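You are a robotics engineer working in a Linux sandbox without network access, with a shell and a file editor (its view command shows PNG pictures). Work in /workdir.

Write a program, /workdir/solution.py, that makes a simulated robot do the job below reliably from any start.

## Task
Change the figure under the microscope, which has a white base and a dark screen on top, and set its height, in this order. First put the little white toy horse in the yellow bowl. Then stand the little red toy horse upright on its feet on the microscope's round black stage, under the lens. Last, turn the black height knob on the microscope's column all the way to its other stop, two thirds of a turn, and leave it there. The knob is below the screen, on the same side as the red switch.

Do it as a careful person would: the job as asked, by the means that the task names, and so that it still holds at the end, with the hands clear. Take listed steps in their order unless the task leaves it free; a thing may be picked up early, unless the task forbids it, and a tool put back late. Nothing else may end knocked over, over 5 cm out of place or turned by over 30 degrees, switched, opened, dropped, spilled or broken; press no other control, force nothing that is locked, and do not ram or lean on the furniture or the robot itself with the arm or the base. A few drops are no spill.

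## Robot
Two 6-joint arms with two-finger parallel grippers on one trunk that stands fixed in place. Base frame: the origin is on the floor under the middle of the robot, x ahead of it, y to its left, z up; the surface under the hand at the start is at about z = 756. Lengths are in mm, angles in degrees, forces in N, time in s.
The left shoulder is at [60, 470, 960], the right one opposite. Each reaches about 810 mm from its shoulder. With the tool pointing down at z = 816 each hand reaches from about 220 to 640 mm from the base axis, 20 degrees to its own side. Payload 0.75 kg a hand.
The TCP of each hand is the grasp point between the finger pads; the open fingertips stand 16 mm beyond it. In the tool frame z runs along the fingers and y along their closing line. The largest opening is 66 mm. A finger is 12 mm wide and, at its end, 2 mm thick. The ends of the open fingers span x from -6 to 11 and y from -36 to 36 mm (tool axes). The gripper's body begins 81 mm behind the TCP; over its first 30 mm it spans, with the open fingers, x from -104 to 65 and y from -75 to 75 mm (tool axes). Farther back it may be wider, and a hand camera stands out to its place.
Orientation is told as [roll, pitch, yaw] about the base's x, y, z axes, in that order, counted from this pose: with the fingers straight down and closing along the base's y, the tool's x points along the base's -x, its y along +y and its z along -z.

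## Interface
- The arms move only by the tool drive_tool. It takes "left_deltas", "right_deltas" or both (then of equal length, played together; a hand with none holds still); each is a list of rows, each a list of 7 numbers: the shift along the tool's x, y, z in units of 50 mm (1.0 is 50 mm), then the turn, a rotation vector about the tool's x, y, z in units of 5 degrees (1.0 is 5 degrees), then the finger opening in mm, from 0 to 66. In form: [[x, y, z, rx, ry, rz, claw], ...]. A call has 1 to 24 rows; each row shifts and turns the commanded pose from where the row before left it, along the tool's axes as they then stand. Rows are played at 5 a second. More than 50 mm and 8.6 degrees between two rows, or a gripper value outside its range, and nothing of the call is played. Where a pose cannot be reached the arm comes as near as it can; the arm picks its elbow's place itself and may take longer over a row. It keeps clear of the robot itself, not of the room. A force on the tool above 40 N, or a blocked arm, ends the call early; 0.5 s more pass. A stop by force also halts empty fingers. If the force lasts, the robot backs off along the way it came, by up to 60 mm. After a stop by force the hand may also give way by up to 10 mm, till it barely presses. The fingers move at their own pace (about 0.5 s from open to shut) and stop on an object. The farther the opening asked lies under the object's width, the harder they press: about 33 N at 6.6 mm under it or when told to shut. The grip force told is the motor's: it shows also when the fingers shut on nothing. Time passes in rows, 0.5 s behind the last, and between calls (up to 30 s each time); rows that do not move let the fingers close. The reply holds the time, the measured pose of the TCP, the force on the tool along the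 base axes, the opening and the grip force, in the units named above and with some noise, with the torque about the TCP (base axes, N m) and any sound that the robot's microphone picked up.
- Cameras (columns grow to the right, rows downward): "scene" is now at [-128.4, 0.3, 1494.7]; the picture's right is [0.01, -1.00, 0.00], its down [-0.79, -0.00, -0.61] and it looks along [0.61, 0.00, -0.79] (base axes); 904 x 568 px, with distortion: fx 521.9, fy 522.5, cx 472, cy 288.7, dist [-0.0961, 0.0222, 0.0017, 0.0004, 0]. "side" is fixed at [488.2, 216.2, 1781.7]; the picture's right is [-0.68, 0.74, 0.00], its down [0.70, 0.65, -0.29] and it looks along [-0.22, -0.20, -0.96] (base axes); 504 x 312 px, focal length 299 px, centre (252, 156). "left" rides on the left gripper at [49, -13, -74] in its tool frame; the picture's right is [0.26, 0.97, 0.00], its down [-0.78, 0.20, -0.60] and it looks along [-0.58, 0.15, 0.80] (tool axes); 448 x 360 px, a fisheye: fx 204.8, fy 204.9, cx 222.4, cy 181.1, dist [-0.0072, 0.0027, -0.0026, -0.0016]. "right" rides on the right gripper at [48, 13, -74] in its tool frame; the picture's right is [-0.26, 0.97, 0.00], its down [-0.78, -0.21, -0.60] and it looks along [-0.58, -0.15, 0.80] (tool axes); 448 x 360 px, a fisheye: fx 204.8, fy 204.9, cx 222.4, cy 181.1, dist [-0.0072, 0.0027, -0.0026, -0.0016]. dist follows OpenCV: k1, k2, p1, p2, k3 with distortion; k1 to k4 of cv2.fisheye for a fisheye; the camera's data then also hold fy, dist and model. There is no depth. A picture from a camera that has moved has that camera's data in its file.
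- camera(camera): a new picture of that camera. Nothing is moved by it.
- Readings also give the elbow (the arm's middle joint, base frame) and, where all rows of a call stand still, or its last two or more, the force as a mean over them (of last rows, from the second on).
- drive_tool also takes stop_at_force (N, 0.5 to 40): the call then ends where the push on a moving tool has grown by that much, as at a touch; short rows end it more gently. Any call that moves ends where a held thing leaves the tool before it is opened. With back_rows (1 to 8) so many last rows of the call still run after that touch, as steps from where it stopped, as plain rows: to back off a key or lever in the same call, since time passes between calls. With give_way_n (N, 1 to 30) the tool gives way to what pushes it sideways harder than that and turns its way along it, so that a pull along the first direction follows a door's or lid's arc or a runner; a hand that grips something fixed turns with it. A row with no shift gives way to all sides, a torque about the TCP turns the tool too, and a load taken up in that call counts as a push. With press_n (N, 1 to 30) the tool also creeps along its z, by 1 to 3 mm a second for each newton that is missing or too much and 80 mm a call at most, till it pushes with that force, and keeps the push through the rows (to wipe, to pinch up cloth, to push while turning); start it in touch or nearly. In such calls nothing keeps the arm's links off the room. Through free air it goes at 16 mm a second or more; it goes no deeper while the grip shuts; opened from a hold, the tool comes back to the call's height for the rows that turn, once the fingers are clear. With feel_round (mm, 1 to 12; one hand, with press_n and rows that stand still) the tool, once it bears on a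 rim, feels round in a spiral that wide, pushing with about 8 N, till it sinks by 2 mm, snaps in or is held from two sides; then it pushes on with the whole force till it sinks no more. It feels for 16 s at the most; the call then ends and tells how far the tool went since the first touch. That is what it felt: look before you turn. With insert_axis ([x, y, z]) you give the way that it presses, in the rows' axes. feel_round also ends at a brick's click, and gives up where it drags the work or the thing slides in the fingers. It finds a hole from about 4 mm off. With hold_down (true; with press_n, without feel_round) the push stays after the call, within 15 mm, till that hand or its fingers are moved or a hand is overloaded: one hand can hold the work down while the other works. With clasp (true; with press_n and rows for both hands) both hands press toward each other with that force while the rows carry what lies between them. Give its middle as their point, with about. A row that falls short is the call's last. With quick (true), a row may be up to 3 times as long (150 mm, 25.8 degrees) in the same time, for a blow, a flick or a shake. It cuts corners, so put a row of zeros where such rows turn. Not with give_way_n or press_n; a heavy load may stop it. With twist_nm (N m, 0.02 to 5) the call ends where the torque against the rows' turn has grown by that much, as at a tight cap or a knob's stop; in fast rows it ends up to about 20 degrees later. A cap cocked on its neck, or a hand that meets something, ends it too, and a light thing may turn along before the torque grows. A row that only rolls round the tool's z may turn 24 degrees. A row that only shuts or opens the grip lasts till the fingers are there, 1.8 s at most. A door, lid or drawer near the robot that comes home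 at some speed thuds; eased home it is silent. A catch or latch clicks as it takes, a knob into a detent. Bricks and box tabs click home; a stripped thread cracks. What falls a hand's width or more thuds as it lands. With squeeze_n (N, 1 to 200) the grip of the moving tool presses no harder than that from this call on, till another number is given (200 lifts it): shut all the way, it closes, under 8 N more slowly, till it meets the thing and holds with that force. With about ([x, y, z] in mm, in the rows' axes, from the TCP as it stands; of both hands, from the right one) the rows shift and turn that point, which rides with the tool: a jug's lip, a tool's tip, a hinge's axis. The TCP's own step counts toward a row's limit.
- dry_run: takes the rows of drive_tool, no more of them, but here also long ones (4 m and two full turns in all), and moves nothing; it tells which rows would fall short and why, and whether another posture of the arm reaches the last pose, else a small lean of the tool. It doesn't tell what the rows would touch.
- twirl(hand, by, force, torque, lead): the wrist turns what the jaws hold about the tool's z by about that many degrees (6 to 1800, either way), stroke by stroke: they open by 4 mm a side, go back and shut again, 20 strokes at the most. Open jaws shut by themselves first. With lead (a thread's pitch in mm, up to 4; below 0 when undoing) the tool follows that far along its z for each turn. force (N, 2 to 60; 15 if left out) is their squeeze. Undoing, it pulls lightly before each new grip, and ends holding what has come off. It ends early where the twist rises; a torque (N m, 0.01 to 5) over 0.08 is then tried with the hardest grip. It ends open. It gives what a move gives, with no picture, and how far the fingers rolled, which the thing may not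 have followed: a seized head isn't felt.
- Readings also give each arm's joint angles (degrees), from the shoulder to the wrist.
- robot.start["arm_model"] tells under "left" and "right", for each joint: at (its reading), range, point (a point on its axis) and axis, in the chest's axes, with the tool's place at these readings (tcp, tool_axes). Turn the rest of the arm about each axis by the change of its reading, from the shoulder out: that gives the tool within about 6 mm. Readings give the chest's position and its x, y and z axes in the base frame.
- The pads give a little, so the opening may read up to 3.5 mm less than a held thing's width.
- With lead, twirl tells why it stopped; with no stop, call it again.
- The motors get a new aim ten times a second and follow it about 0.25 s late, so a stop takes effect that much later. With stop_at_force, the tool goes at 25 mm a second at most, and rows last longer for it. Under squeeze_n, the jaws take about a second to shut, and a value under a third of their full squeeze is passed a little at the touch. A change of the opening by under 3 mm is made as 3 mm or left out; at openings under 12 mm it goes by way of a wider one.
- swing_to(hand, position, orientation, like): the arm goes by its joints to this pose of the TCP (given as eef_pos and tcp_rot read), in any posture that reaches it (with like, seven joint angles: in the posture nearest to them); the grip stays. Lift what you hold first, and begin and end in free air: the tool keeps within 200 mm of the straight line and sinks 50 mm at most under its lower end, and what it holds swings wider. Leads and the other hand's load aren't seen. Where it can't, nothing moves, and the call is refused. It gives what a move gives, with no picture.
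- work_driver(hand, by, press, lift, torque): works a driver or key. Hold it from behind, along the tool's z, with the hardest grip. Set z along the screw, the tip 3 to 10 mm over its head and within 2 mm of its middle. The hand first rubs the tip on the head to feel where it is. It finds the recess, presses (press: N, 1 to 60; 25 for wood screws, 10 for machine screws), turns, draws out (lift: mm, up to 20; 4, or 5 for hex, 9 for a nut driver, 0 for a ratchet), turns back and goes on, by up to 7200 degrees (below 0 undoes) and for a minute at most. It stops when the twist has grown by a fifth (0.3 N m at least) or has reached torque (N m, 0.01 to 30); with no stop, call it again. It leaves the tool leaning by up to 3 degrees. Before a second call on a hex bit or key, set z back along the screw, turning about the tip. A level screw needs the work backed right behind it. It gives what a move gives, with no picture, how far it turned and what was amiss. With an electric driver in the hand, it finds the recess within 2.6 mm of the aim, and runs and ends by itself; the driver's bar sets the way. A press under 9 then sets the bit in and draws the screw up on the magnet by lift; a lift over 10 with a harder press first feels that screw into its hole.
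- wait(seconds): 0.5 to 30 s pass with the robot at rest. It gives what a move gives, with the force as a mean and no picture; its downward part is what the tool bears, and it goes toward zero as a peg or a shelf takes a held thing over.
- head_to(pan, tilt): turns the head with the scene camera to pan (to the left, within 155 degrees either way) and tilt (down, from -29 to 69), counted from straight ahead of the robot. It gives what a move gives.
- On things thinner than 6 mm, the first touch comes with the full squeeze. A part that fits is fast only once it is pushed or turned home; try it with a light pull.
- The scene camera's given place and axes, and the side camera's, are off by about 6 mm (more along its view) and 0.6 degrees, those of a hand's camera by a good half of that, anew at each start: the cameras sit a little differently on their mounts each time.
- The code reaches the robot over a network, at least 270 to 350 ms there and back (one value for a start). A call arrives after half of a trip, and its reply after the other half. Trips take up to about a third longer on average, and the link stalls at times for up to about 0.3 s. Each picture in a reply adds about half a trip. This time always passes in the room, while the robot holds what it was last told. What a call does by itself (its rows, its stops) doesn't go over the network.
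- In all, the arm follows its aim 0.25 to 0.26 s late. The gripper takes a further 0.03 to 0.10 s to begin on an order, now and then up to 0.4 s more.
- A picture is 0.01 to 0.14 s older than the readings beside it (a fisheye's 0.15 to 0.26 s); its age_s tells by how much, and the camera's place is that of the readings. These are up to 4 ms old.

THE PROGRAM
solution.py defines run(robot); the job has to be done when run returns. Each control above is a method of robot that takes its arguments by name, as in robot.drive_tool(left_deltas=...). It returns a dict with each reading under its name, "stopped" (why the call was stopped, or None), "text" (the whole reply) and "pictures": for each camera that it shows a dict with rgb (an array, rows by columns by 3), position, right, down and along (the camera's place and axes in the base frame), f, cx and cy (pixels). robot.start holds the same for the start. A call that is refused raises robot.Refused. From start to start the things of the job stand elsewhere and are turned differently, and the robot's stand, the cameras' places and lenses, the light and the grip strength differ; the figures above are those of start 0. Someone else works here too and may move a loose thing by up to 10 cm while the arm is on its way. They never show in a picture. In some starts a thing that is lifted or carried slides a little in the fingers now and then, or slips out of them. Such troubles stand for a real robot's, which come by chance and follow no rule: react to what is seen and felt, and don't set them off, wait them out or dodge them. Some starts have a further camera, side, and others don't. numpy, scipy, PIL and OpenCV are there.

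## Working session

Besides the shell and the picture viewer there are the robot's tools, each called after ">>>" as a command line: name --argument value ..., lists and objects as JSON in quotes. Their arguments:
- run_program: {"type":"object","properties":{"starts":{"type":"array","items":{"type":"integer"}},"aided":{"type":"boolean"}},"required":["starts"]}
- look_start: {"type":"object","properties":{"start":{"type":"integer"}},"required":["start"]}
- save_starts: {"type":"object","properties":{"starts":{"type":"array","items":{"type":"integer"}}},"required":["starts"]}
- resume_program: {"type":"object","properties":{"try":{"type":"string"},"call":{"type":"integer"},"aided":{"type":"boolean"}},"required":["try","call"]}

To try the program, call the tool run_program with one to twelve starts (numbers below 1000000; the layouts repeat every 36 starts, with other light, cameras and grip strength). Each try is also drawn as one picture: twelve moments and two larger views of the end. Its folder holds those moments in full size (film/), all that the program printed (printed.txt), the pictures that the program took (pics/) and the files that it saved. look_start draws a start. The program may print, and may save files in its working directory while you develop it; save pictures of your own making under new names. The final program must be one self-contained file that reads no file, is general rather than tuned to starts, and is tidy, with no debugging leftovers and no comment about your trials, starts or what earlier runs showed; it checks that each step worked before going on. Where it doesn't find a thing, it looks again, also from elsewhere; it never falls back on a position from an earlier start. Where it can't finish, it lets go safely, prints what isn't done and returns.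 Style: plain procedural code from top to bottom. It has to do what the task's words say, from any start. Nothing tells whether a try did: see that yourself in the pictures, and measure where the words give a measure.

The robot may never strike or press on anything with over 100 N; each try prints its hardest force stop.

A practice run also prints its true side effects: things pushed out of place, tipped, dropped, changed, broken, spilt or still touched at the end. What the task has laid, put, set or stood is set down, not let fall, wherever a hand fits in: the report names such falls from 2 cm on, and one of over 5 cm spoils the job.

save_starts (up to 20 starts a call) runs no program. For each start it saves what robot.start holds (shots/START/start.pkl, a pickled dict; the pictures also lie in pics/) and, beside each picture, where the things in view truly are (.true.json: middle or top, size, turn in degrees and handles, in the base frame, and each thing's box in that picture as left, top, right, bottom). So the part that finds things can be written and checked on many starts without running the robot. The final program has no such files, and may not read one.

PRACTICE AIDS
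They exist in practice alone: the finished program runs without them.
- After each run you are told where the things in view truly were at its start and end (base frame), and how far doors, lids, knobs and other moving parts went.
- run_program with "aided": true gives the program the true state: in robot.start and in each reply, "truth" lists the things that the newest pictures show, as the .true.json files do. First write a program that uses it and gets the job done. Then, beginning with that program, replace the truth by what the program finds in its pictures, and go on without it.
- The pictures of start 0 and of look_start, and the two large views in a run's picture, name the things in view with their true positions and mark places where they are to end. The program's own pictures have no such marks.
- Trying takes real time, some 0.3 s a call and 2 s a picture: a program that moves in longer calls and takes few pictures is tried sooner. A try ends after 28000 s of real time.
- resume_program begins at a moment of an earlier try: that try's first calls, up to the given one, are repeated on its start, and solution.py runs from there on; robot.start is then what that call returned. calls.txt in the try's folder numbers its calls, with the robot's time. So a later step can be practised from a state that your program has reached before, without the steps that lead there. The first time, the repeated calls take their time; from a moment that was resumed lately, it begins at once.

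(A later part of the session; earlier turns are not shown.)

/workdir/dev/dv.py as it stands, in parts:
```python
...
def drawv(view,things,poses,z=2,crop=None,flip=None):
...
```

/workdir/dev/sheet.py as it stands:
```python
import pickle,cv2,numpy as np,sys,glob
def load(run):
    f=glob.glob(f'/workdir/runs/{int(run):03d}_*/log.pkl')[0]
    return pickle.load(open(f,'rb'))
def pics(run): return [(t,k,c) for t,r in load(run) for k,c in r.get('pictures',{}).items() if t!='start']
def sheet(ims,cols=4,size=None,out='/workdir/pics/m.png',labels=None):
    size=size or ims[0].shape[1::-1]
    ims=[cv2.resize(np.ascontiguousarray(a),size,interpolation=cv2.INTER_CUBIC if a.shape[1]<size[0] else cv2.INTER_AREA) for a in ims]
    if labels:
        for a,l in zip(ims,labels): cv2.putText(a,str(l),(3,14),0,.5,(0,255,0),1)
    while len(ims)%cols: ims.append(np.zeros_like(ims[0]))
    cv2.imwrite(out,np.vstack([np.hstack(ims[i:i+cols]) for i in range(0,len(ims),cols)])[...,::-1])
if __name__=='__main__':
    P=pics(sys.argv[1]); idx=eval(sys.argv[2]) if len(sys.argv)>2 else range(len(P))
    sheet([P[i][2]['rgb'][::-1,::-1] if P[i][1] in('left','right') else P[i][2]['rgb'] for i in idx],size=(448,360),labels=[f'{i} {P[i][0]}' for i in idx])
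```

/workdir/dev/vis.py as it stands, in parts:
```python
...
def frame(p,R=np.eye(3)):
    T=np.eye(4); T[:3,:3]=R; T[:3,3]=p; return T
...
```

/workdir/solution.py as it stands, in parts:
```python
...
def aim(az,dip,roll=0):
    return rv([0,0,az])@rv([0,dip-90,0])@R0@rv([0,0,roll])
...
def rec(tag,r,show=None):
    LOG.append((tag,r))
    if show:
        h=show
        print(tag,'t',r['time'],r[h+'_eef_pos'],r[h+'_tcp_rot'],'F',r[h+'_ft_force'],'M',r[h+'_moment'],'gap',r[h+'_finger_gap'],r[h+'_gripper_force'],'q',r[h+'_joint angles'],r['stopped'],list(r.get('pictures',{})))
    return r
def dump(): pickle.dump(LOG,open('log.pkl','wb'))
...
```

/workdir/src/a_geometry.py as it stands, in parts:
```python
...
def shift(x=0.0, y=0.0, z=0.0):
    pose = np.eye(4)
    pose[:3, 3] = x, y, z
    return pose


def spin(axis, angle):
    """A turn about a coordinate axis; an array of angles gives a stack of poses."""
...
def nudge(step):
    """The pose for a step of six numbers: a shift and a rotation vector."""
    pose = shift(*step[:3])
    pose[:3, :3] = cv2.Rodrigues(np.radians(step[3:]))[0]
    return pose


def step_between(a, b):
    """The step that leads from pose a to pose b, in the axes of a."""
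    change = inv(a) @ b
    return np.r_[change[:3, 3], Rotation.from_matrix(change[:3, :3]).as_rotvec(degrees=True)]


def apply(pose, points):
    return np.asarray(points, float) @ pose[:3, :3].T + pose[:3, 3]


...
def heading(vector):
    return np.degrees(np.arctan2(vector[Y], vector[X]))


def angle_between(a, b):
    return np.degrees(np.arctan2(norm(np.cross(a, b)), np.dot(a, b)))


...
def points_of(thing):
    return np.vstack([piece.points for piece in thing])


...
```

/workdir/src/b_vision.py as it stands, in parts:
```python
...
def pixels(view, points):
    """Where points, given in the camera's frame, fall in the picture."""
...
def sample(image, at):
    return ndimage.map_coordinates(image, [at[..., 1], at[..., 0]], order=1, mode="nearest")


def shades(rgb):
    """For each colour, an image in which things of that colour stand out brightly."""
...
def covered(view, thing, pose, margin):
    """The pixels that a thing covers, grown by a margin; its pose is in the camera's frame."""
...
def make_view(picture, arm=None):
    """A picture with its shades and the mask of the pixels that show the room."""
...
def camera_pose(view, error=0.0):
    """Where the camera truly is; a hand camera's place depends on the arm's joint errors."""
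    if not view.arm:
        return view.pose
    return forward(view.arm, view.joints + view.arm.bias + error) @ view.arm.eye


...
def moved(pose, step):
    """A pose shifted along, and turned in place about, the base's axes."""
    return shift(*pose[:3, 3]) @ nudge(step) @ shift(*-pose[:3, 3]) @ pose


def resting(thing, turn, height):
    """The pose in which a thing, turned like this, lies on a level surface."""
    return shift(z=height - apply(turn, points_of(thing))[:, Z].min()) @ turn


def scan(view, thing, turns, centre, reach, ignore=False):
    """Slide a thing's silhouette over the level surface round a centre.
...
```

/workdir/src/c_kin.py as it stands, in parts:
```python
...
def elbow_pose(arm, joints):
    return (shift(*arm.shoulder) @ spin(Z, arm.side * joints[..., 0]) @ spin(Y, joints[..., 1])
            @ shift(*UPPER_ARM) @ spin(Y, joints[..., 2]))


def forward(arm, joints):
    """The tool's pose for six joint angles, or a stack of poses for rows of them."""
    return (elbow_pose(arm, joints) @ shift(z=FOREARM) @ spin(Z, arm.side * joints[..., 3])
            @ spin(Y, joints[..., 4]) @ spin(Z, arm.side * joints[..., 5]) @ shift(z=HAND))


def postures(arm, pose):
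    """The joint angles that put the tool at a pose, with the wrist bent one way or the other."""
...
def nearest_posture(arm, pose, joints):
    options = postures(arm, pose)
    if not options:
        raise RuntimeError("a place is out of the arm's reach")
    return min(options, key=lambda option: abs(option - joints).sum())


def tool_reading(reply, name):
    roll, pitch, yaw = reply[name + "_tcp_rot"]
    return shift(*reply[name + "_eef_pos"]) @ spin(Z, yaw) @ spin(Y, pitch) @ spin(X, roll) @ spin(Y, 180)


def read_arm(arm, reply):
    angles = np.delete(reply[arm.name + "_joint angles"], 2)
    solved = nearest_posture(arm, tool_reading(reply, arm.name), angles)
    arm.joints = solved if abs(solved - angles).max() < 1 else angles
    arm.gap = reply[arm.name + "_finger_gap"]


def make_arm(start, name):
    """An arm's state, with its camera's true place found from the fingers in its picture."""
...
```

View /workdir/pics/m.png

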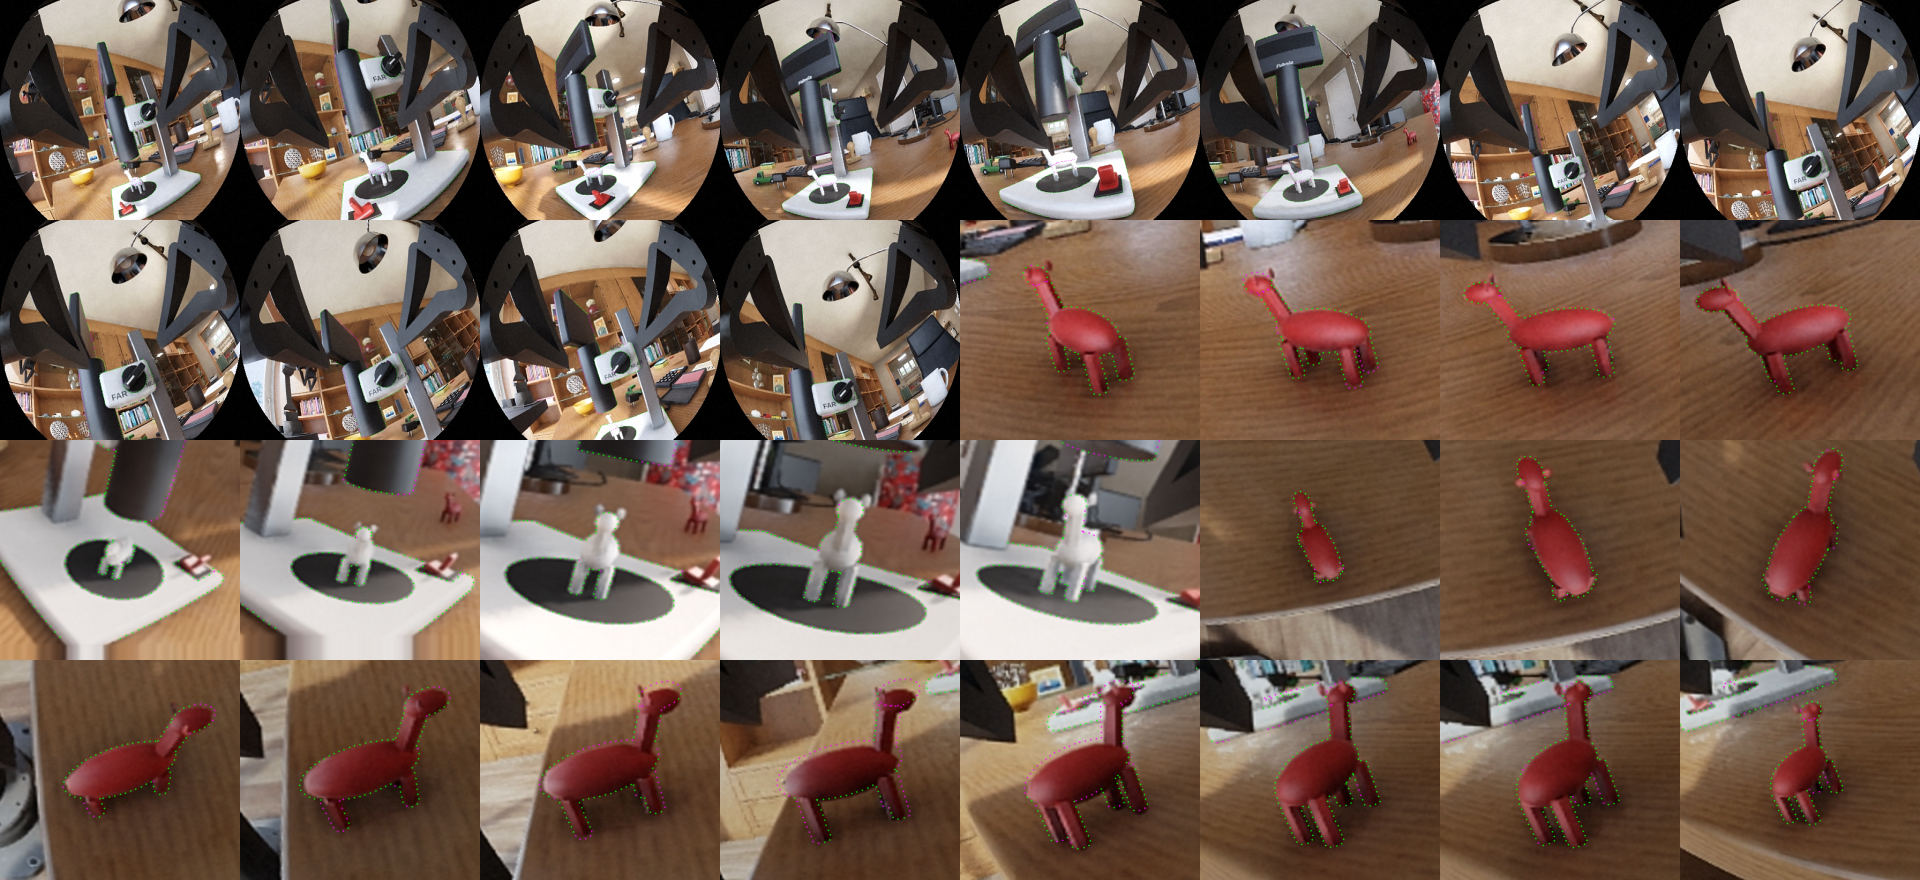

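```bash
cd /workdir/src; cat > d_find.py <<'E'
# ---------------------------------------------------------------- finding things

JOINT_DOUBT = np.array([1.5, 1.5, 2.0, 3.5, 3.5, 3.0])
SEEN = 0.5
WORK_AREA, WORK_REACH = np.array([450, 0, DESK]), 520
MAP_CORNER, MAP_CELL, MAP_SHAPE = np.array([200, -700, DESK]), 10.0, (70, 140, 30)


def look(job, camera):
    picture = job.robot.camera(camera=camera)["pictures"][camera]
    return make_view(picture, job.arms.get(camera))


def take_bearings(job, arm):
    """Look with a hand camera; where it sees the microscope, correct the arm's joint errors by it."""
    view = look(job, arm.name)
    for doubt in (arm.doubt, 1.2):
        error, support = fit(view, [MICROSCOPE], lambda e: [inv(camera_pose(view, e)) @ job.scope],
                             doubt * JOINT_DOUBT)
        view.anchored = support[0] > SEEN
        if view.anchored:
            arm.bias, arm.doubt = arm.bias + error, 0.25
            break
    return view


def align(job, view, thing, pose, spread):
    """Refine a thing's pose, and with it the joint errors of the arm that took the picture."""
    def place(error):
        camera = inv(camera_pose(view, error[6:12]))
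        return [camera @ moved(pose, error[:6]), camera @ shift(*error[12:]) @ job.scope]

    joint_spread = JOINT_DOUBT * (view.arm.doubt if view.arm else 0)
    scope_spread = [0.03 * norm(pose[:3, 3] - job.scope[:3, 3])] * 3
    error, support = fit(view, [thing, MICROSCOPE], place, np.r_[spread, joint_spread, scope_spread])
    return SimpleNamespace(support=support[0], pose=moved(pose, error[:6]), error=error[6:12])


def surface_under(job, point):
    """The point of the desk, or of the microscope's base, below a point."""
    local = apply(inv(job.scope), point)[:2]
    on_base = np.all((local > BASE.points.min(0)[:2]) & (local < BASE.points.max(0)[:2]))
    return np.array([point[X], point[Y], DESK + STAGE_HEIGHT * on_base])


def turns_of(rests, step):
    return [spin(Z, yaw) @ rest for rest in rests for yaw in range(0, 360, step)]


def upright(pose):
    return pose[Z, Z] > 0.95


def horse_spread(pose):
    return (4, 4, 0, 0, 0, 8) if upright(pose) else (4, 4, 0.3, 5, 5, 8)


def find_microscope(view):
    camera = camera_pose(view)
    for guess in scan(view, [BASE, STAGE, PLATE], turns_of([np.eye(4)], 10), WORK_AREA, 250)[:4]:
        error, support = fit(view, [MICROSCOPE], lambda step: [inv(camera) @ moved(guess, step)],
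                             np.array([8, 8, 8, 0.6, 0.6, 5]))
        if support[0] > SEEN:
            pose = moved(guess, error)
            sight = pose[:3, 3] - camera[:3, 3]
            on_desk = pose[:3, 3] + sight * (DESK - pose[Z, 3]) / sight[Z]
            return shift(*on_desk) @ spin(Z, heading(pose[:, X]))
    return None


def find_bowl(job, view, centre=WORK_AREA, reach=WORK_REACH):
    for reach in (reach, 30):
        pose = scan(view, BOWL, [np.eye(4)], centre, reach)[0]
        centre = pose[:3, 3]
    return align(job, view, BOWL, pose, (6, 6, 0, 0, 0, 0))


def find_horse(job, view, figure, centre, reach):
    """The best match for a horse, standing or fallen, within reach of a centre."""
    scope = inv(camera_pose(view)) @ job.scope
    if figure is RED_HORSE:
        ignore = covered(view, [SWITCH], scope, 2)
    else:
        ignore = covered(view, [BASE, CARRIAGE, COLUMN, SCREEN], scope, 2)
        ignore &= ~ndimage.binary_erosion(covered(view, [STAGE], scope, 0), iterations=2)
    for step, reach in ((60, reach), (15, 25)):
        poses = scan(view, figure, turns_of(HORSE_RESTS, step), surface_under(job, centre), reach, ignore)
        centre = poses[0][:3, 3]
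    matches = [align(job, view, figure, pose, horse_spread(pose)) for pose in poses[:5]]
    return max(matches, key=lambda match: match.support + 0.05 * upright(match.pose))


def map_clutter(job, view):
    """Distances to whatever else may stand on the desk, beside or behind the microscope."""
    red, _, blue = cv2.split(cv2.GaussianBlur(view.picture["rgb"].astype(np.float32), (0, 0), 1.5))
    cells = MAP_CORNER + MAP_CELL * np.moveaxis(np.indices(MAP_SHAPE), 0, -1)
    at = pixels(view, apply(inv(view.pose), cells))
    warmth = sample((red - blue) / (np.minimum(red, 140) + 30), at)
    strange = (warmth < 0.55 * np.median(warmth[:40, 30:-30, 0])) & (cells[..., X] > job.scope[X, 3])
    known = (covered(view, MICROSCOPE, inv(view.pose) @ job.scope, 6)
             | covered(view, BOWL, inv(view.pose) @ job.bowl, 6))
    standing = np.cumprod(strange & (sample(np.float32(known), at) == 0), axis=Z)
    return (ndimage.distance_transform_edt(standing == 0) - 0.5) * MAP_CELL


KNOB_HUB = shift(54.5, -48.5, 152) @ aim(90, 0)


def knob_angle(job, view):
    """Where the knob's white stripe points, clockwise from straight up."""
    angles = np.arange(-180, 180)
    strips = np.array(list(product(-np.arange(5.0, 14), np.arange(-4.5, 4.6, 0.5), [0], [1])))
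    points = (inv(camera_pose(view)) @ job.scope @ KNOB_HUB @ spin(Z, angles) @ strips.T)[:, :3]
    light = sample(view.shades["white"], pixels(view, points.swapaxes(1, 2))).reshape(len(angles), 9, -1)
    ridge = (light[..., 5:-5] - np.maximum(light[..., :-10], light[..., 10:])).mean(1).max(1)
    if ridge.max() < 0.04:
        raise RuntimeError("the knob's pointer is not to be seen")
    return angles[ndimage.gaussian_filter1d(ridge, 3, mode="wrap").argmax()]


E
cat > e_plan.py <<'E'
# ---------------------------------------------------------------- keeping clear of things

def lattice(low, high, spacing=14):
    return np.array(list(product(*(np.linspace(a, b, int((b - a) / spacing) + 2) for a, b in zip(low, high)))))


# Rail, motor, wrist, upper housing and hand camera, in the tool frame.
GRIPPER = np.vstack([
    lattice((-30, -75, -108), (30, 75, -81)),
    lattice((-35, -20, -160), (20, 20, -120)),
    lattice((-45, -30, -225), (28, 30, -170), 25),
    apply(shift(-82.5, 0, -104.6) @ spin(Y, 25), lattice((-21, -21, -23), (48, 21, 0))),
    apply(shift(50, 0, -75) @ spin(Y, -36), lattice((-10, -25, -15), (8, 25, 2)))])
STAND = np.array([(-300, -620, 0), (190, 620, 835)])
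PEDESTAL = np.array([(-85, -85, -200), (85, 85, 30)])


def hand_points(arm, load):
    """Points all over the hand but for its fingertips, and over what it holds if that is asked for."""
    blade = np.array([(x, side * (arm.opening / 2 + y), z) for side in (1, -1) for z in range(-60, 1, 12)
                      for x in (0.36 * z - 5, 4, 14 - 0.29 * z) for y in (0, min(8 - 0.4 * z, 28))])
    held = apply(arm.held, points_of(RED_HORSE)[::15]) if load and arm.held is not None else blade[:0]
    return np.vstack([GRIPPER, blade, held])


def distance_to(points, extent, rounded=False):
    """How far points are from the box, or the upright cylinder, that spans some other points."""
    low, high = extent.min(0), extent.max(0)
    x, y, z = np.moveaxis(abs(points - (low + high) / 2), -1, 0)
    half_x, half_y, half_z = (high - low) / 2
    over = np.array([np.hypot(x, y) - half_x, z - half_z] if rounded else [x - half_x, y - half_y, z - half_z])
    return norm(np.maximum(over, 0), axis=0) + np.minimum(over.max(0), 0)


def clearance(job, arm, path, load=False, spare=None):
    """For each row of joint angles, the room between the arm and all things but the spared one."""
    tool, elbow = forward(arm, path), elbow_pose(arm, path)
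    hand = hand_points(arm, load)
    forearm = np.outer(np.linspace(100, FOREARM - 40, 6), (0, 0, 1))
    points = np.array([np.vstack([apply(a, hand), apply(b, forearm)]) for a, b in zip(tool, elbow)])
    cells = np.moveaxis(points - MAP_CORNER, -1, 0) / MAP_CELL
    behind = job.scope[:3, 3] + [(150, -1000, 70), (1000, 1000, 1000)]
    rooms = [points[..., Z] - DESK, ndimage.map_coordinates(job.clutter, cells, order=1, mode="nearest"),
             distance_to(points, behind), distance_to(points, STAND),
             distance_to(points, PEDESTAL + arm.shoulder, True)]
    local = apply(inv(job.scope), points)
    rooms += [distance_to(local, piece.points, piece is LENS)
              for piece in (BASE, SWITCH, LENS, CARRIAGE, KNOB_BAR, COLUMN, SCREEN)]
    for thing, pose in ((BOWL, job.bowl), (WHITE_HORSE, job.white), (RED_HORSE, job.red)):
        if thing is not spare and pose is not None:
            rooms.append(distance_to(apply(inv(pose), points), points_of(thing), thing is BOWL))
    return (np.min(rooms, 0) - np.repeat([0, 35], [len(hand), len(forearm)])).min(1)


def range_left(joints):
    return np.minimum(joints - JOINT_RANGE[0], JOINT_RANGE[1] - joints).min(-1)


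def way_out(pose, slope):
    """The direction in which the hand backs away from a pose, rising at a slope."""
    return (spin(Z, heading(-pose[:, Z])) @ spin(Y, -slope))[:3, X]


def stand_off(pose, way, distance):
    return shift(*way * distance) @ shift(z=min(distance, 4)) @ pose


def choose(job, arm, options, spare=None):
    """Of options (cost, pose, way out), take the one that leaves the arm most room and ease.

    Returns its pose, its way out and the joint angles at the start of the way in.
    """
    best, lowest = None, np.inf
    for cost, pose, way in sorted(options, key=lambda option: option[0]):
        stations = [postures(arm, stand_off(pose, way, distance)) for distance in (0, 4, 20, 40, STAND_OFF)]
        if cost >= lowest or not all(stations):
            continue
        for path in np.swapaxes(stations, 0, 1):
            spare_range = range_left(path - arm.bias).min()
            if spare_range < 5 or abs(np.diff(path, axis=0)).max() > 40:
                continue
            room = clearance(job, arm, path, spare=spare).min()
            total = (cost + 0.3 * max(0, 18 - room) ** 2 + max(0, 20 - spare_range)
                     + max(0, 25 - abs(path[:, 4]).min()) + 0.02 * abs(path[-1] - arm.joints).sum()
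                     + 0.02 * abs(path[0, [3, 5]]).sum())
            if room > 3 and total < lowest:
                best, lowest = (pose, way, path[-1]), total
    return best


STAND_OFF = 75


def plan_route(job, arm, goal):
    """A path of joint angles to a goal: the direct one, bent at random until it is clear."""
    start = arm.joints + arm.bias
    share = np.linspace(0, 1, int(np.clip(abs(goal - start).max() / 4, 12, 30)))
    waves = np.sin(np.pi * np.outer(share, (1, 2, 3))) / (1, 2, 3)
    best = start + np.outer(share, goal - start)
    first, last = clearance(job, arm, best[[0, -1]], load=True) - 2
    wanted = np.minimum(28, np.minimum(first + 100 * share, last + 100 * (1 - share)))

    def judge(path):
        lack = np.maximum(wanted - clearance(job, arm, path, load=True), 3 - range_left(path - arm.bias))
        length = norm(np.diff(forward(arm, path)[:, :3, 3], axis=0), axis=1).sum()
        return (np.maximum(lack, 0) ** 2).sum() + 0.5 * length, lack.max()

    random = np.random.default_rng(0)
    lowest, lack = judge(best)
    for trial in range(700):
        if lack < 4 and trial % 100 == 0:
            break
        bend = random.normal(size=(3, 6)) * (random.random((3, 6)) < 0.25) * random.choice((2, 5, 15))
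        path = best + waves @ (bend * (1, 1, 1, 3, 2, 3))
        cost, short = judge(path)
        if cost < lowest:
            best, lowest, lack = path, cost, short
    if lack > 12:
        raise RuntimeError("there is no clear way for the arm")
    return best


E
cat > f_move.py <<'E'
# ---------------------------------------------------------------- moving

# By how much each joint's command has to lead before friction lets it follow, and its usual sag.
SLACK, SAG = np.array([0.3, 1.0, 0.6, 0.3, 0.35, 0.3]), np.array([0, -0.3, 0, 0, 0, 0])


def tool_pose(arm):
    return forward(arm, arm.joints + arm.bias)


def between(start, goal, length, angle):
    """Poses along the straight way to a goal, no farther apart than a length and an angle."""
    step = step_between(start, goal)
    count = int(max(norm(step[:3]) / length, norm(step[3:]) / angle)) + 1
    return [start @ nudge(step * (index + 1) / count) for index in range(count)]


def anchor_command(job, arm):
    """Rows are steps from the commanded pose, so make that a known one: where the tool is."""
    arm.command = forward(arm, arm.joints)
    angles = Rotation.from_matrix((arm.command @ spin(Y, 180))[:3, :3]).as_euler("xyz", degrees=True)
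    try:
        read_arm(arm, job.robot.swing_to(hand=arm.name, position=arm.command[:3, 3].tolist(),
                                         orientation=angles.tolist(),
                                         like=np.insert(arm.joints, 2, 0).tolist()))
    except job.robot.Refused:
        pass


def play(job, arm, commands, **options):
    """Send the tool through commanded poses, and notice a stop or a lost load."""
    rows = []
    for command in commands:
        for pose in between(arm.command, command, 30, 8):
            rows.append([*(step_between(arm.command, pose) / (50, 50, 50, 5, 5, 5)).tolist(), arm.opening])
            arm.command = pose
    for first in range(0, len(rows), 24):
        reply = job.robot.drive_tool(**{arm.name + "_deltas": rows[first:first + 24]}, **options)
        read_arm(arm, reply)
        trouble = reply["stopped"] or next((key for key in reply if "out of reach" in key), None)
        if arm.held is not None and arm.gap < 3:
            arm.held, trouble = None, "the horse slipped out of the fingers"
        if trouble:
            anchor_command(job, arm)
            raise RuntimeError(trouble)


def follow(job, arm, path):
    """Move along true joint angles, with each joint's command leading by its slack."""
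    path = np.vstack([arm.joints, path - arm.bias])
    sense = np.clip(np.diff(path, axis=0) / 0.04, -1, 1)
    lead = arm.slack * sense
    commands = np.vstack([path[0] + lead[0], path[1:] + lead, [path[-1] + lead[-1]] * 2, path[-1]])
    play(job, arm, forward(arm, commands + arm.sag))
    miss = np.clip(path[-1] - arm.joints, -1.5, 1.5)
    arm.sag = np.clip(arm.sag + 0.55 * miss, SAG - 2 * SLACK, SAG + 2 * SLACK)
    arm.slack = np.clip(arm.slack + 0.35 * miss * sense[-1], 0.3 * SLACK, 2 * SLACK)


def glide(job, arm, *poses, tolerance=1.0):
    """Move in straight lines through poses and settle on the last."""
    for _ in range(4):
        path = [arm.joints + arm.bias]
        for goal in poses:
            for pose in between(forward(arm, path[-1]), goal, 10, 7):
                path.append(nearest_posture(arm, pose, path[-1]))
        if abs(np.diff(path, axis=0)).max() > 45 or range_left(path[-1] - arm.bias) < 1:
            raise RuntimeError("the arm cannot go straight there")
        follow(job, arm, np.array(path[1:]))
        poses = poses[-1:]
        miss = norm(step_between(tool_pose(arm), poses[0])[:3])
        if miss < tolerance:
            return
    if miss > 8:
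        raise RuntimeError("the hand is held up")


def travel(job, arm, joints):
    follow(job, arm, plan_route(job, arm, joints)[1:])
    arm.doubt = max(arm.doubt, 0.6)


def set_fingers(job, arm, opening, **options):
    arm.opening = float(opening)
    play(job, arm, [arm.command] * 2, **options)


def rest_pose(arm):
    return shift(250, -480 * arm.side, 1080) @ aim(0, 90)


def park(job, arm):
    joints = postures(arm, rest_pose(arm))[0]
    if abs(joints - arm.joints).max() > 10:
        travel(job, arm, joints)


def withdraw(job, arm):
    """Back out of a tight place the way the hand went in."""
    if arm.way is not None:
        here, way, arm.way = tool_pose(arm), arm.way, None
        distance = max(10, STAND_OFF - (here - arm.target)[:3, 3] @ way)
        glide(job, arm, shift(z=4) @ here, stand_off(here, way, distance), tolerance=8)


E
cat > g_task.py <<'E'
# ---------------------------------------------------------------- looking round

HEAD_TURNS = [(0, 50), (12, 58), (-12, 42)]


def survey(job):
    """With the hands out of the way, find the microscope, the bowl and what else is on the desk."""
    for pan, tilt in HEAD_TURNS:
        job.robot.head_to(pan=pan, tilt=tilt)
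        view = look(job, "scene")
        scope = find_microscope(view)
        if scope is None:
            continue
        job.scope = scope
        bowl = find_bowl(job, view)
        if bowl.support > SEEN:
            job.bowl = bowl.pose
            job.clutter = map_clutter(job, view)
            return view
    raise RuntimeError("the microscope and the bowl are not both in sight")


def peer_at(job, arm, point):
    """Bring a hand camera to where it looks down on a point from near by."""
    toward = point[:2] - arm.shoulder[:2]
    options = []
    for azimuth, dip in product(range(-120, 121, 20), (40, 55, 70)):
        pose = shift(*point) @ aim(azimuth, dip) @ shift(-15, 0, -75)
        options.append((0.1 * abs(azimuth - heading(toward)) + 0.2 * abs(dip - 55), pose, np.zeros(3)))
    choice = choose(job, arm, options)
    if not choice:
        raise RuntimeError("the hand cannot get near enough to look")
    travel(job, arm, choice[2])
    return take_bearings(job, arm)


def accept(arm, match, what):
    """Take a hand camera's match for true, or give up on it."""
    if match.support < SEEN:
        raise RuntimeError(what + " is not where it was expected")
    arm.bias, arm.doubt = arm.bias + match.error, 0.25
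    return match.pose


def locate_horse(job, arm, figure):
    """Find a horse with the head camera, then see from near by how it stands or lies."""
    middle = job.scope[:3, 3] + (-50, -220 * arm.side, 0)
    match = find_horse(job, look(job, "scene"), figure, middle, 280)
    view = peer_at(job, arm, match.pose[:3, 3])
    return accept(arm, find_horse(job, view, figure, match.pose[:3, 3], 40), "the horse")


# ---------------------------------------------------------------- handling the horses

GRIP_POINT = np.array([5.0, 0.0, 7.0])
CARRY_DIP = 31
SQUEEZE = 12


def level_turn(held):
    """The dip and the roll of the tool with which a horse, held like this, is upright."""
    up = held[:3, Z]
    return np.degrees(np.arcsin(-up[Z])), heading(up[:2] * (-1, 1))


def grips(job, figure, pose):
    """Ways to take a horse: by its flanks, or from chest to tail."""
    floor = surface_under(job, pose[:3, 3])[Z]
    for axis, skew, half_turn in product((Y, X), (0, -10, 10, -20, 20), (90, -90)):
        if abs(pose[Z, axis]) > 0.3 or (axis == X and skew):
            continue
        for dip in (22, 25, 28, 32, 45, 60, 75, 90, 100, 110, 120):
            tool = shift(*pose[:3, 3]) @ aim(heading(pose[:, axis]) + half_turn + skew, dip) @ shift(*-GRIP_POINT)
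            tool = shift(z=max(0, floor + 1 - apply(tool, [(0, 0, 16), (11, 0, 16)])[:, Z].min())) @ tool
            cost = 0.6 * abs(skew) + 40 * (axis == X)
            lean = angle_between(tool[:3, :3].T @ pose[:3, Z], aim(0, CARRY_DIP)[Z, :3])
            cost += min(0.3 * lean ** 2, 150) if figure is RED_HORSE else 0.1 * abs(dip - 60)
            for slope in (14, 45) if dip < 60 else (90,):
                yield cost + 3 * (slope < 45), tool, way_out(tool, slope)


def pick_up(job, arm, figure):
    name = figure[0].colour
    pose = locate_horse(job, arm, figure)
    setattr(job, name, pose)
    arm.opening = 50.0
    choice = choose(job, arm, list(grips(job, figure, pose)), spare=figure)
    if not choice:
        raise RuntimeError("the hand does not fit round the horse")
    tool, way, joints = choice
    width = np.ptp(apply(inv(tool) @ pose, figure[0].points)[:, Y])
    arm.opening = min(66.0, width + 24)
    travel(job, arm, joints)
    first, arm.target, arm.way = pose, tool, way
    for distance in (30, 0, 0, 0):
        view = take_bearings(job, arm)
        pose = accept(arm, align(job, view, figure, pose, horse_spread(pose)), "the horse")
        if norm(step_between(first, pose)) > 25:
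            raise RuntimeError("the horse has been moved")
        arm.target = shift(*(pose - first)[:3, 3]) @ tool
        if norm(step_between(tool_pose(arm), arm.target)[:3] * (1, 1.5, 0.8)) < 1.5:
            break
        glide(job, arm, stand_off(arm.target, way, distance), tolerance=2.5 if distance else 0.8)
    set_fingers(job, arm, width + 7)
    set_fingers(job, arm, 0, squeeze_n=SQUEEZE)
    if not 10 < arm.gap < width + 6:
        set_fingers(job, arm, min(66, width + 24))
        raise RuntimeError("the fingers missed the horse")
    arm.held = inv(tool_pose(arm)) @ pose
    arm.held[Y, 3] = 0
    setattr(job, name, None)
    withdraw(job, arm)


def check_hold(job, view, figure):
    """See how the horse sits between the fingers now."""
    arm = view.arm
    scope = inv(camera_pose(view)) @ job.scope
    for doubt in (1, 2.5):
        error, support = fit(view, [figure, MICROSCOPE], lambda step: [inv(arm.eye) @ moved(arm.held, step), scope],
                             doubt * np.array([2, 0.4, 1.5, 4, 4, 4]))
        if support[0] > SEEN:
            arm.held = moved(arm.held, error)
            return


def tool_for(arm, figure, turn, spot):
    """The tool pose, turned like this, at which the held horse just touches a spot from above."""
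    carried = turn @ arm.held
    carried[:3, 3] = 0
    return shift(*spot[:2]) @ resting(figure, carried, spot[Z]) @ inv(arm.held)


def let_go(job, arm):
    pose, width, arm.held = tool_pose(arm) @ arm.held, arm.gap, None
    set_fingers(job, arm, min(66, width + 7))
    set_fingers(job, arm, min(66, width + 24))
    withdraw(job, arm)
    return pose


def stand_on(job, arm, spot):
    """Stand the held red horse on its feet at a spot."""
    def upright_tool(azimuth, lean):
        dip, roll = level_turn(arm.held)
        return tool_for(arm, RED_HORSE, aim(azimuth, dip + lean) @ spin(Z, roll), spot)

    options = []
    for azimuth, lean, slope in product(range(-90, 121, 10), range(-12, 13, 3), (14, 45)):
        tool = upright_tool(azimuth, lean)
        options.append((0.3 * lean ** 2, tool, way_out(tool, slope)))
    choice = choose(job, arm, options)
    if not choice:
        raise RuntimeError("the horse cannot be stood there as it is held")
    tool, way, joints = choice
    travel(job, arm, joints)
    arm.target, arm.way = tool, way
    for distance in (25, 4, 0, 0, 0):
        check_hold(job, take_bearings(job, arm), RED_HORSE)
        arm.target = tool_for(arm, RED_HORSE, tool, spot)
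        miss = (tool_pose(arm) - arm.target)[:3, 3]
        if norm(miss) < 4 and miss[Z] < 1:
            break
        glide(job, arm, stand_off(arm.target, way, distance), tolerance=2 if distance else 1.2)
    return let_go(job, arm)


# ---------------------------------------------------------------- the three steps

def put_white_in_bowl(job):
    arm = job.arms["left"]
    if arm.held is None:
        pick_up(job, arm, WHITE_HORSE)
    match = find_bowl(job, look(job, "scene"))
    if match.support > SEEN:
        job.bowl = match.pose
    up = np.array([0, 0, 1.0])
    options = [(dip - 55, tool_for(arm, WHITE_HORSE, aim(azimuth, dip), job.bowl[:3, 3] + BOWL_FLOOR * up), up)
               for azimuth in range(-120, 61, 15) for dip in (55, 70, 85)]
    tool, way, joints = choose(job, arm, options, spare=BOWL)
    travel(job, arm, joints)
    arm.target, arm.way = tool, way
    for distance in (45, 0):
        view = take_bearings(job, arm)
        check_hold(job, view, WHITE_HORSE)
        job.bowl = accept(arm, align(job, view, BOWL, job.bowl, (8, 8, 0, 0, 0, 0)), "the bowl")
        arm.target = tool_for(arm, WHITE_HORSE, tool, job.bowl[:3, 3] + BOWL_FLOOR * up)
        glide(job, arm, stand_off(arm.target, way, distance), tolerance=2.5)
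    let_go(job, arm)
    take_bearings(job, arm)
    park(job, arm)


def stand_red_on_stage(job):
    arm = job.arms["right"]
    if arm.held is None:
        pick_up(job, arm, RED_HORSE)
    check_hold(job, take_bearings(job, arm), RED_HORSE)
    pose = stand_on(job, arm, apply(job.scope, (0, 0, STAGE_HEIGHT)))
    pose = shift(*pose[:2, 3]) @ resting(RED_HORSE, spin(Z, heading(pose[:, X])), DESK + STAGE_HEIGHT)
    job.red = accept(arm, align(job, take_bearings(job, arm), RED_HORSE, pose, horse_spread(pose)), "the horse")


def turn_knob(job):
    arm = job.arms["right"]
    hub = job.scope @ KNOB_HUB @ shift(z=-3.5)
    way = -hub[:3, Z]
    arm.opening = 32.0
    joints = min(postures(arm, stand_off(hub, way, 50)), key=lambda option: abs(option[5]))
    travel(job, arm, joints)
    angle = knob_angle(job, take_bearings(job, arm))
    print("knob", angle)
    goal = -np.sign(angle) * 120
    arm.target, arm.way = hub @ spin(Z, angle), way
    for distance in (25, 0, 0):
        glide(job, arm, arm.target @ shift(z=-distance), tolerance=0.8)
        take_bearings(job, arm)
    set_fingers(job, arm, 0, squeeze_n=25)
    for a in (60, 60, 60, 45, 10, 5, 4, 4):
        play(job, arm, [arm.command @ spin(Z, np.sign(goal) * a)])
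        take_bearings(job, arm)
    set_fingers(job, arm, 32)
    withdraw(job, arm)
    glide(job, arm, stand_off(hub, way, 50), tolerance=8)
    print("knob", knob_angle(job, take_bearings(job, arm)))
    park(job, arm)


def run(robot):
    job = SimpleNamespace(robot=robot, scope=None, bowl=None, white=None, red=None,
                          arms={name: make_arm(robot.start, name) for name in ("left", "right")})
    for arm in job.arms.values():
        arm.sag, arm.slack, arm.held, arm.way, arm.doubt = SAG, SLACK, None, None, 1.0
        play(job, arm, [rest_pose(arm)])
        anchor_command(job, arm)
    survey(job)
    for step in (put_white_in_bowl, stand_red_on_stage, turn_knob):
        step(job)
    survey(job)
E
cat > ../dev/suffix.py <<'E'


# ---- development logging
import pickle as _pk, traceback as _tb, time as _tm, copy as _cp, sys as _sys
np.set_printoptions(precision=1,suppress=True,linewidth=200)
_L=[]; _T=[]; _F=[]
def _log(*a): _T.append(' '.join(str(x) for x in a))
class _Proxy:
    def __init__(s,r): s._r=r; s.start=r.start; s.Refused=r.Refused; _L.append(('start',r.start)); s.n=0
    def __getattr__(s,k):
        def f(**a):
            s.n+=1
            try: r=getattr(s._r,k)(**a)
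            except s.Refused as e: _log('REFUSED',k,e); raise
            fr=_sys._getframe(1); st=[]
            while fr and len(st)<7 and fr.f_code.co_name!='run':
                if not fr.f_code.co_name.startswith('_'): st.append(fr.f_code.co_name)
                fr=fr.f_back
            _L.append((f'{s.n} '+(st[2] if len(st)>2 else st[-1] if st else ''),r))
            if k=='camera':
                for c in r['pictures'].values(): c['n']=s.n
                _log(f'#{s.n} camera',a['camera'],'<'.join(st[1:4]))
                for t in r.get('truth',[]):
                    if t['name']=='toy horse': _log('      truth',t['centre'],t['yaw'],t['tilt'],t['foot_top_z'])
                    if 'dial' in t['name'] and t['now']: _log('      truth dial',t['now'])
            else:
                h=a.get('hand') or next((x[:-7] for x in a if x.endswith('_deltas')),None)
                if h: _log(f'#{s.n} {k}','<'.join(x for x in st if x not in('play','follow'))[:34],len(a.get(h+'_deltas',[])),'t',r['time'],r[h+'_eef_pos'],'q',np.delete(r[h+'_joint angles'],2).round().astype(int),'F',np.round(r[h+'_ft_force']).astype(int),'Mz',round(float(np.dot(r[h+'_moment'],tool_reading(r,h)[:3,2])),2),'gap',r[h+'_finger_gap'],r[h+'_gripper_force'],r['stopped'] or '',{x:r[x] for x in r if x not in s.start and x!='truth'} or '')
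            return r
        return f
_fit=fit
def fit(view,things,place,spread):
    e,s=_fit(view,things,place,spread); fr=_sys._getframe(1); who=fr.f_code.co_name+'<'+fr.f_back.f_code.co_name
    names=['MICROSCOPE' if t is MICROSCOPE else 'BOWL' if t is BOWL else 'RED_HORSE' if t is RED_HORSE else 'WHITE_HORSE' if t is WHITE_HORSE else None for t in things]
    _F.append(dict(n=view.picture.get('n',0),who=who,names=names,poses=place(e),support=s,free=np.packbits(view.free>0))); _log('    fit',who,names[0],(100*s).astype(int),e[:12]); return e,s
_follow=follow
def follow(job,arm,path,*a,**k):
    _follow(job,arm,path,*a,**k); _log('    miss',(tool_pose(arm)-forward(arm,path[-1]))[:3,3],((arm.joints+arm.bias-path[-1])*100).round().astype(int),'sag',(arm.sag*100).astype(int),'slack',(arm.slack*100).astype(int))
_choose=choose
def choose(job,arm,options,*a,**k):
    t=_tm.time(); c=_choose(job,arm,options,*a,**k)
    if c: _log('    choose az',round(heading(c[0][:,Y])-90),'dip',round(float(np.degrees(np.arctan2(-c[0][2,2],-c[0][2,0])))),'way',c[1],'q',c[2].round(),'room',clearance(job,arm,nearest_posture(arm,c[0],c[2])[None],spare=k.get('spare')),round(_tm.time()-t,1),'s')
    else: _log('    choose none')
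    return c
_plan=plan_route
def plan_route(job,arm,goal):
    t=_tm.time(); p=_plan(job,arm,goal); _log('    route room',clearance(job,arm,p,load=True).round().astype(int)[::2],'zmax',forward(arm,p)[:,2,3].max().round(),round(_tm.time()-t,1),'s'); return p
_run=run
_print=print
def print(*a): _log('PRINT',*a); _print(*a)
def run(robot):
    try: _run(_Proxy(robot))
    except Exception: _log(_tb.format_exc()); _print('CRASH',_tb.format_exc()[-300:])
    finally:
        _pk.dump(_L,open('log.pkl','wb')); _pk.dump(_F,open('fits.pkl','wb')); open('trace.txt','w').write('\n'.join(_T)+'\n')
E
cat > ../dev/mk.sh <<'E'
#!/bin/bash
cd /workdir; cat src/[a-y]_*.py "$@" > solution.py; python -c "import solution"
E
chmod +x ../dev/mk.sh; ../dev/mk.sh dev/suffix.py
cat > ../dev/show.py <<'E'
from dv import *
import dv
run=sys.argv[1]; d=glob.glob(f'/workdir/runs/{int(run):03d}_*')[0]; L=load(run); F=pickle.load(open(d+'/fits.pkl','rb'))
P={c['n']:(t,k,c) for t,r in L[1:] for k,c in r.get('pictures',{}).items()}
sel=eval(sys.argv[2]) if len(sys.argv)>2 else list(P); crop=int(sys.argv[3]) if len(sys.argv)>3 else None
ims=[];lab=[]
for n in sel:
    if n not in P: continue
    t,k,c=P[n]; v=make_view(c); fs=[f for f in F if f['n']==n and f['names'][0]]
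    if not fs: ims.append(c['rgb'][::-1,::-1] if k in('left','right') else c['rgb']); lab.append(t); continue
    last=fs[-1]['names'][0]; f=max([f for f in fs if f['names'][0]==last],key=lambda f:f['support'][0]); v.free=np.unpackbits(f['free'])[:v.free.size].reshape(v.free.shape).astype(np.float32)
    m=len(f['names']); ims.append(drawv(v,[getattr(dv,x) for x in f['names']][::-1],list(f['poses'][:m])[::-1],3 if crop else 2,crop)); lab.append(f"{t} {int(100*f['support'][0])}")
n=len(ims); cols=6 if n>20 else 5 if n>12 else 4 if n>6 else 3 if n>4 else 2 if n>1 else 1; w=min(1700//cols,600)
sheet(ims,cols,(w,w if crop else int(w*.8)),labels=lab)
E
```

```text
(no output)
```

>>> run_program --starts '[2]' --aided true

```text
start 2: the program ran to its end; ended at 57 s after 22 calls; force stops 0; side effects: none; picture: runs/009_start2/film.png
truly, at the start (base frame, mm): toy horse middle [491.0, -22.0, 795.0], turned 90.0 degrees; trinket bowl middle [455.0, 268.0, 782.0], turned -34.0 degrees; toy horse middle [393.0, -300.0, 779.0], turned 56.0 degrees; coin microscope stage top [491.0, -27.0, 772.0], turned -120.0 degrees; coin microscope focus dial middle [522.0, -83.0, 908.0], turned to 0.0 degrees (shut 0.0, open 240.0); coin microscope middle [512.0, -40.0, 901.0], turned -120.0 degrees; coin microscope lamp switch middle [430.0, -59.0, 777.0], turned to -0.0 degrees (shut 0.0, open 40.0); coin microscope plug middle [605.0, 110.0, 777.0], turned 89.0 degrees; desk lamp arm middle [646.0, -134.0, 1292.0], turned to 0.1 degrees (shut -15.0, open 35.0); coin microscope cord middle [648.0, 35.0, 770.0]; model lorry middle [670.0, 200.0, 776.0], turned 110.0 degrees
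truly, at the end (base frame, mm): toy horse middle [491.0, -22.0, 795.0], turned 90.0 degrees; trinket bowl middle [455.0, 268.0, 782.0], turned -34.0 degrees; toy horse middle [393.0, -300.0, 779.0], turned 56.0 degrees; coin microscope stage top [491.0, -27.0, 772.0], turned -120.0 degrees; coin microscope focus dial middle [522.0, -83.0, 908.0], turned to 0.0 degrees (shut 0.0, open 240.0); coin microscope lamp switch middle [430.0, -59.0, 777.0], turned to -0.0 degrees (shut 0.0, open 40.0); coin microscope middle [512.0, -40.0, 901.0], turned -120.0 degrees; coin microscope cord middle [648.0, 35.0, 770.0]; coin microscope plug middle [605.0, 110.0, 777.0], turned 89.0 degrees; ink pad middle [720.0, -29.0, 764.0], turned 91.0 degrees; rubber stamp middle [720.0, -150.0, 795.0], turned 100.0 degrees; calculator plus key middle [752.0, 62.0, 771.0], slid to -0.0 (shut 0.0, open 2.0); calculator equals key middle [752.0, 84.0, 771.0], slid to -0.0 (shut 0.0, open 2.0); model lorry middle [670.0, 200.0, 776.0], turned 110.0 degrees; calculator point key middle [752.0, 106.0, 771.0], slid to -0.0 (shut 0.0, open 2.0); calculator minus key middle [774.0, 62.0, 771.0], slid to -0.0 (shut 0.0, open 2.0)
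truly, parts that move: coin microscope focus dial turns from 0 (shut) to 240 (open) degrees: 0 at the start, 0 to 0 on the way, 0 at the end; coin microscope lamp switch turns from 0 (shut) to 40 (open) degrees: -0 at the start, -0 to -0 on the way, -0 at the end; desk lamp arm turns from -15 (shut) to 35 (open) degrees: 0.1 at the start, 0.1 to 0.1 on the way, 0.1 at the end; calculator point key slides from 0 (shut) to 2 (open) mm: -0 at the start, -0 to -0 on the way, -0 at the end; calculator zero key slides from 0 (shut) to 2 (open) mm: -0 at the start, -0 to -0 on the way, -0 at the end; calculator equals key slides from 0 (shut) to 2 (open) mm: -0 at the start, -0 to -0 on the way, -0 at the end; calculator plus key slides from 0 (shut) to 2 (open) mm: -0 at the start, -0 to -0 on the way, -0 at the end; calculator two key slides from 0 (shut) to 2 (open) mm: -0 at the start, -0 to -0 on the way, -0 at the end
CRASH ^^^^^^^^^^
  File "solution.py", line 901, in pick_up
    pose = accept(arm, align(job, view, figure, pose, horse_spread(pose)), "the horse")
  File "solution.py", line 844, in accept
    raise RuntimeError(what + " is not where it was expected")
RuntimeError: the horse is not where it was expected
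```

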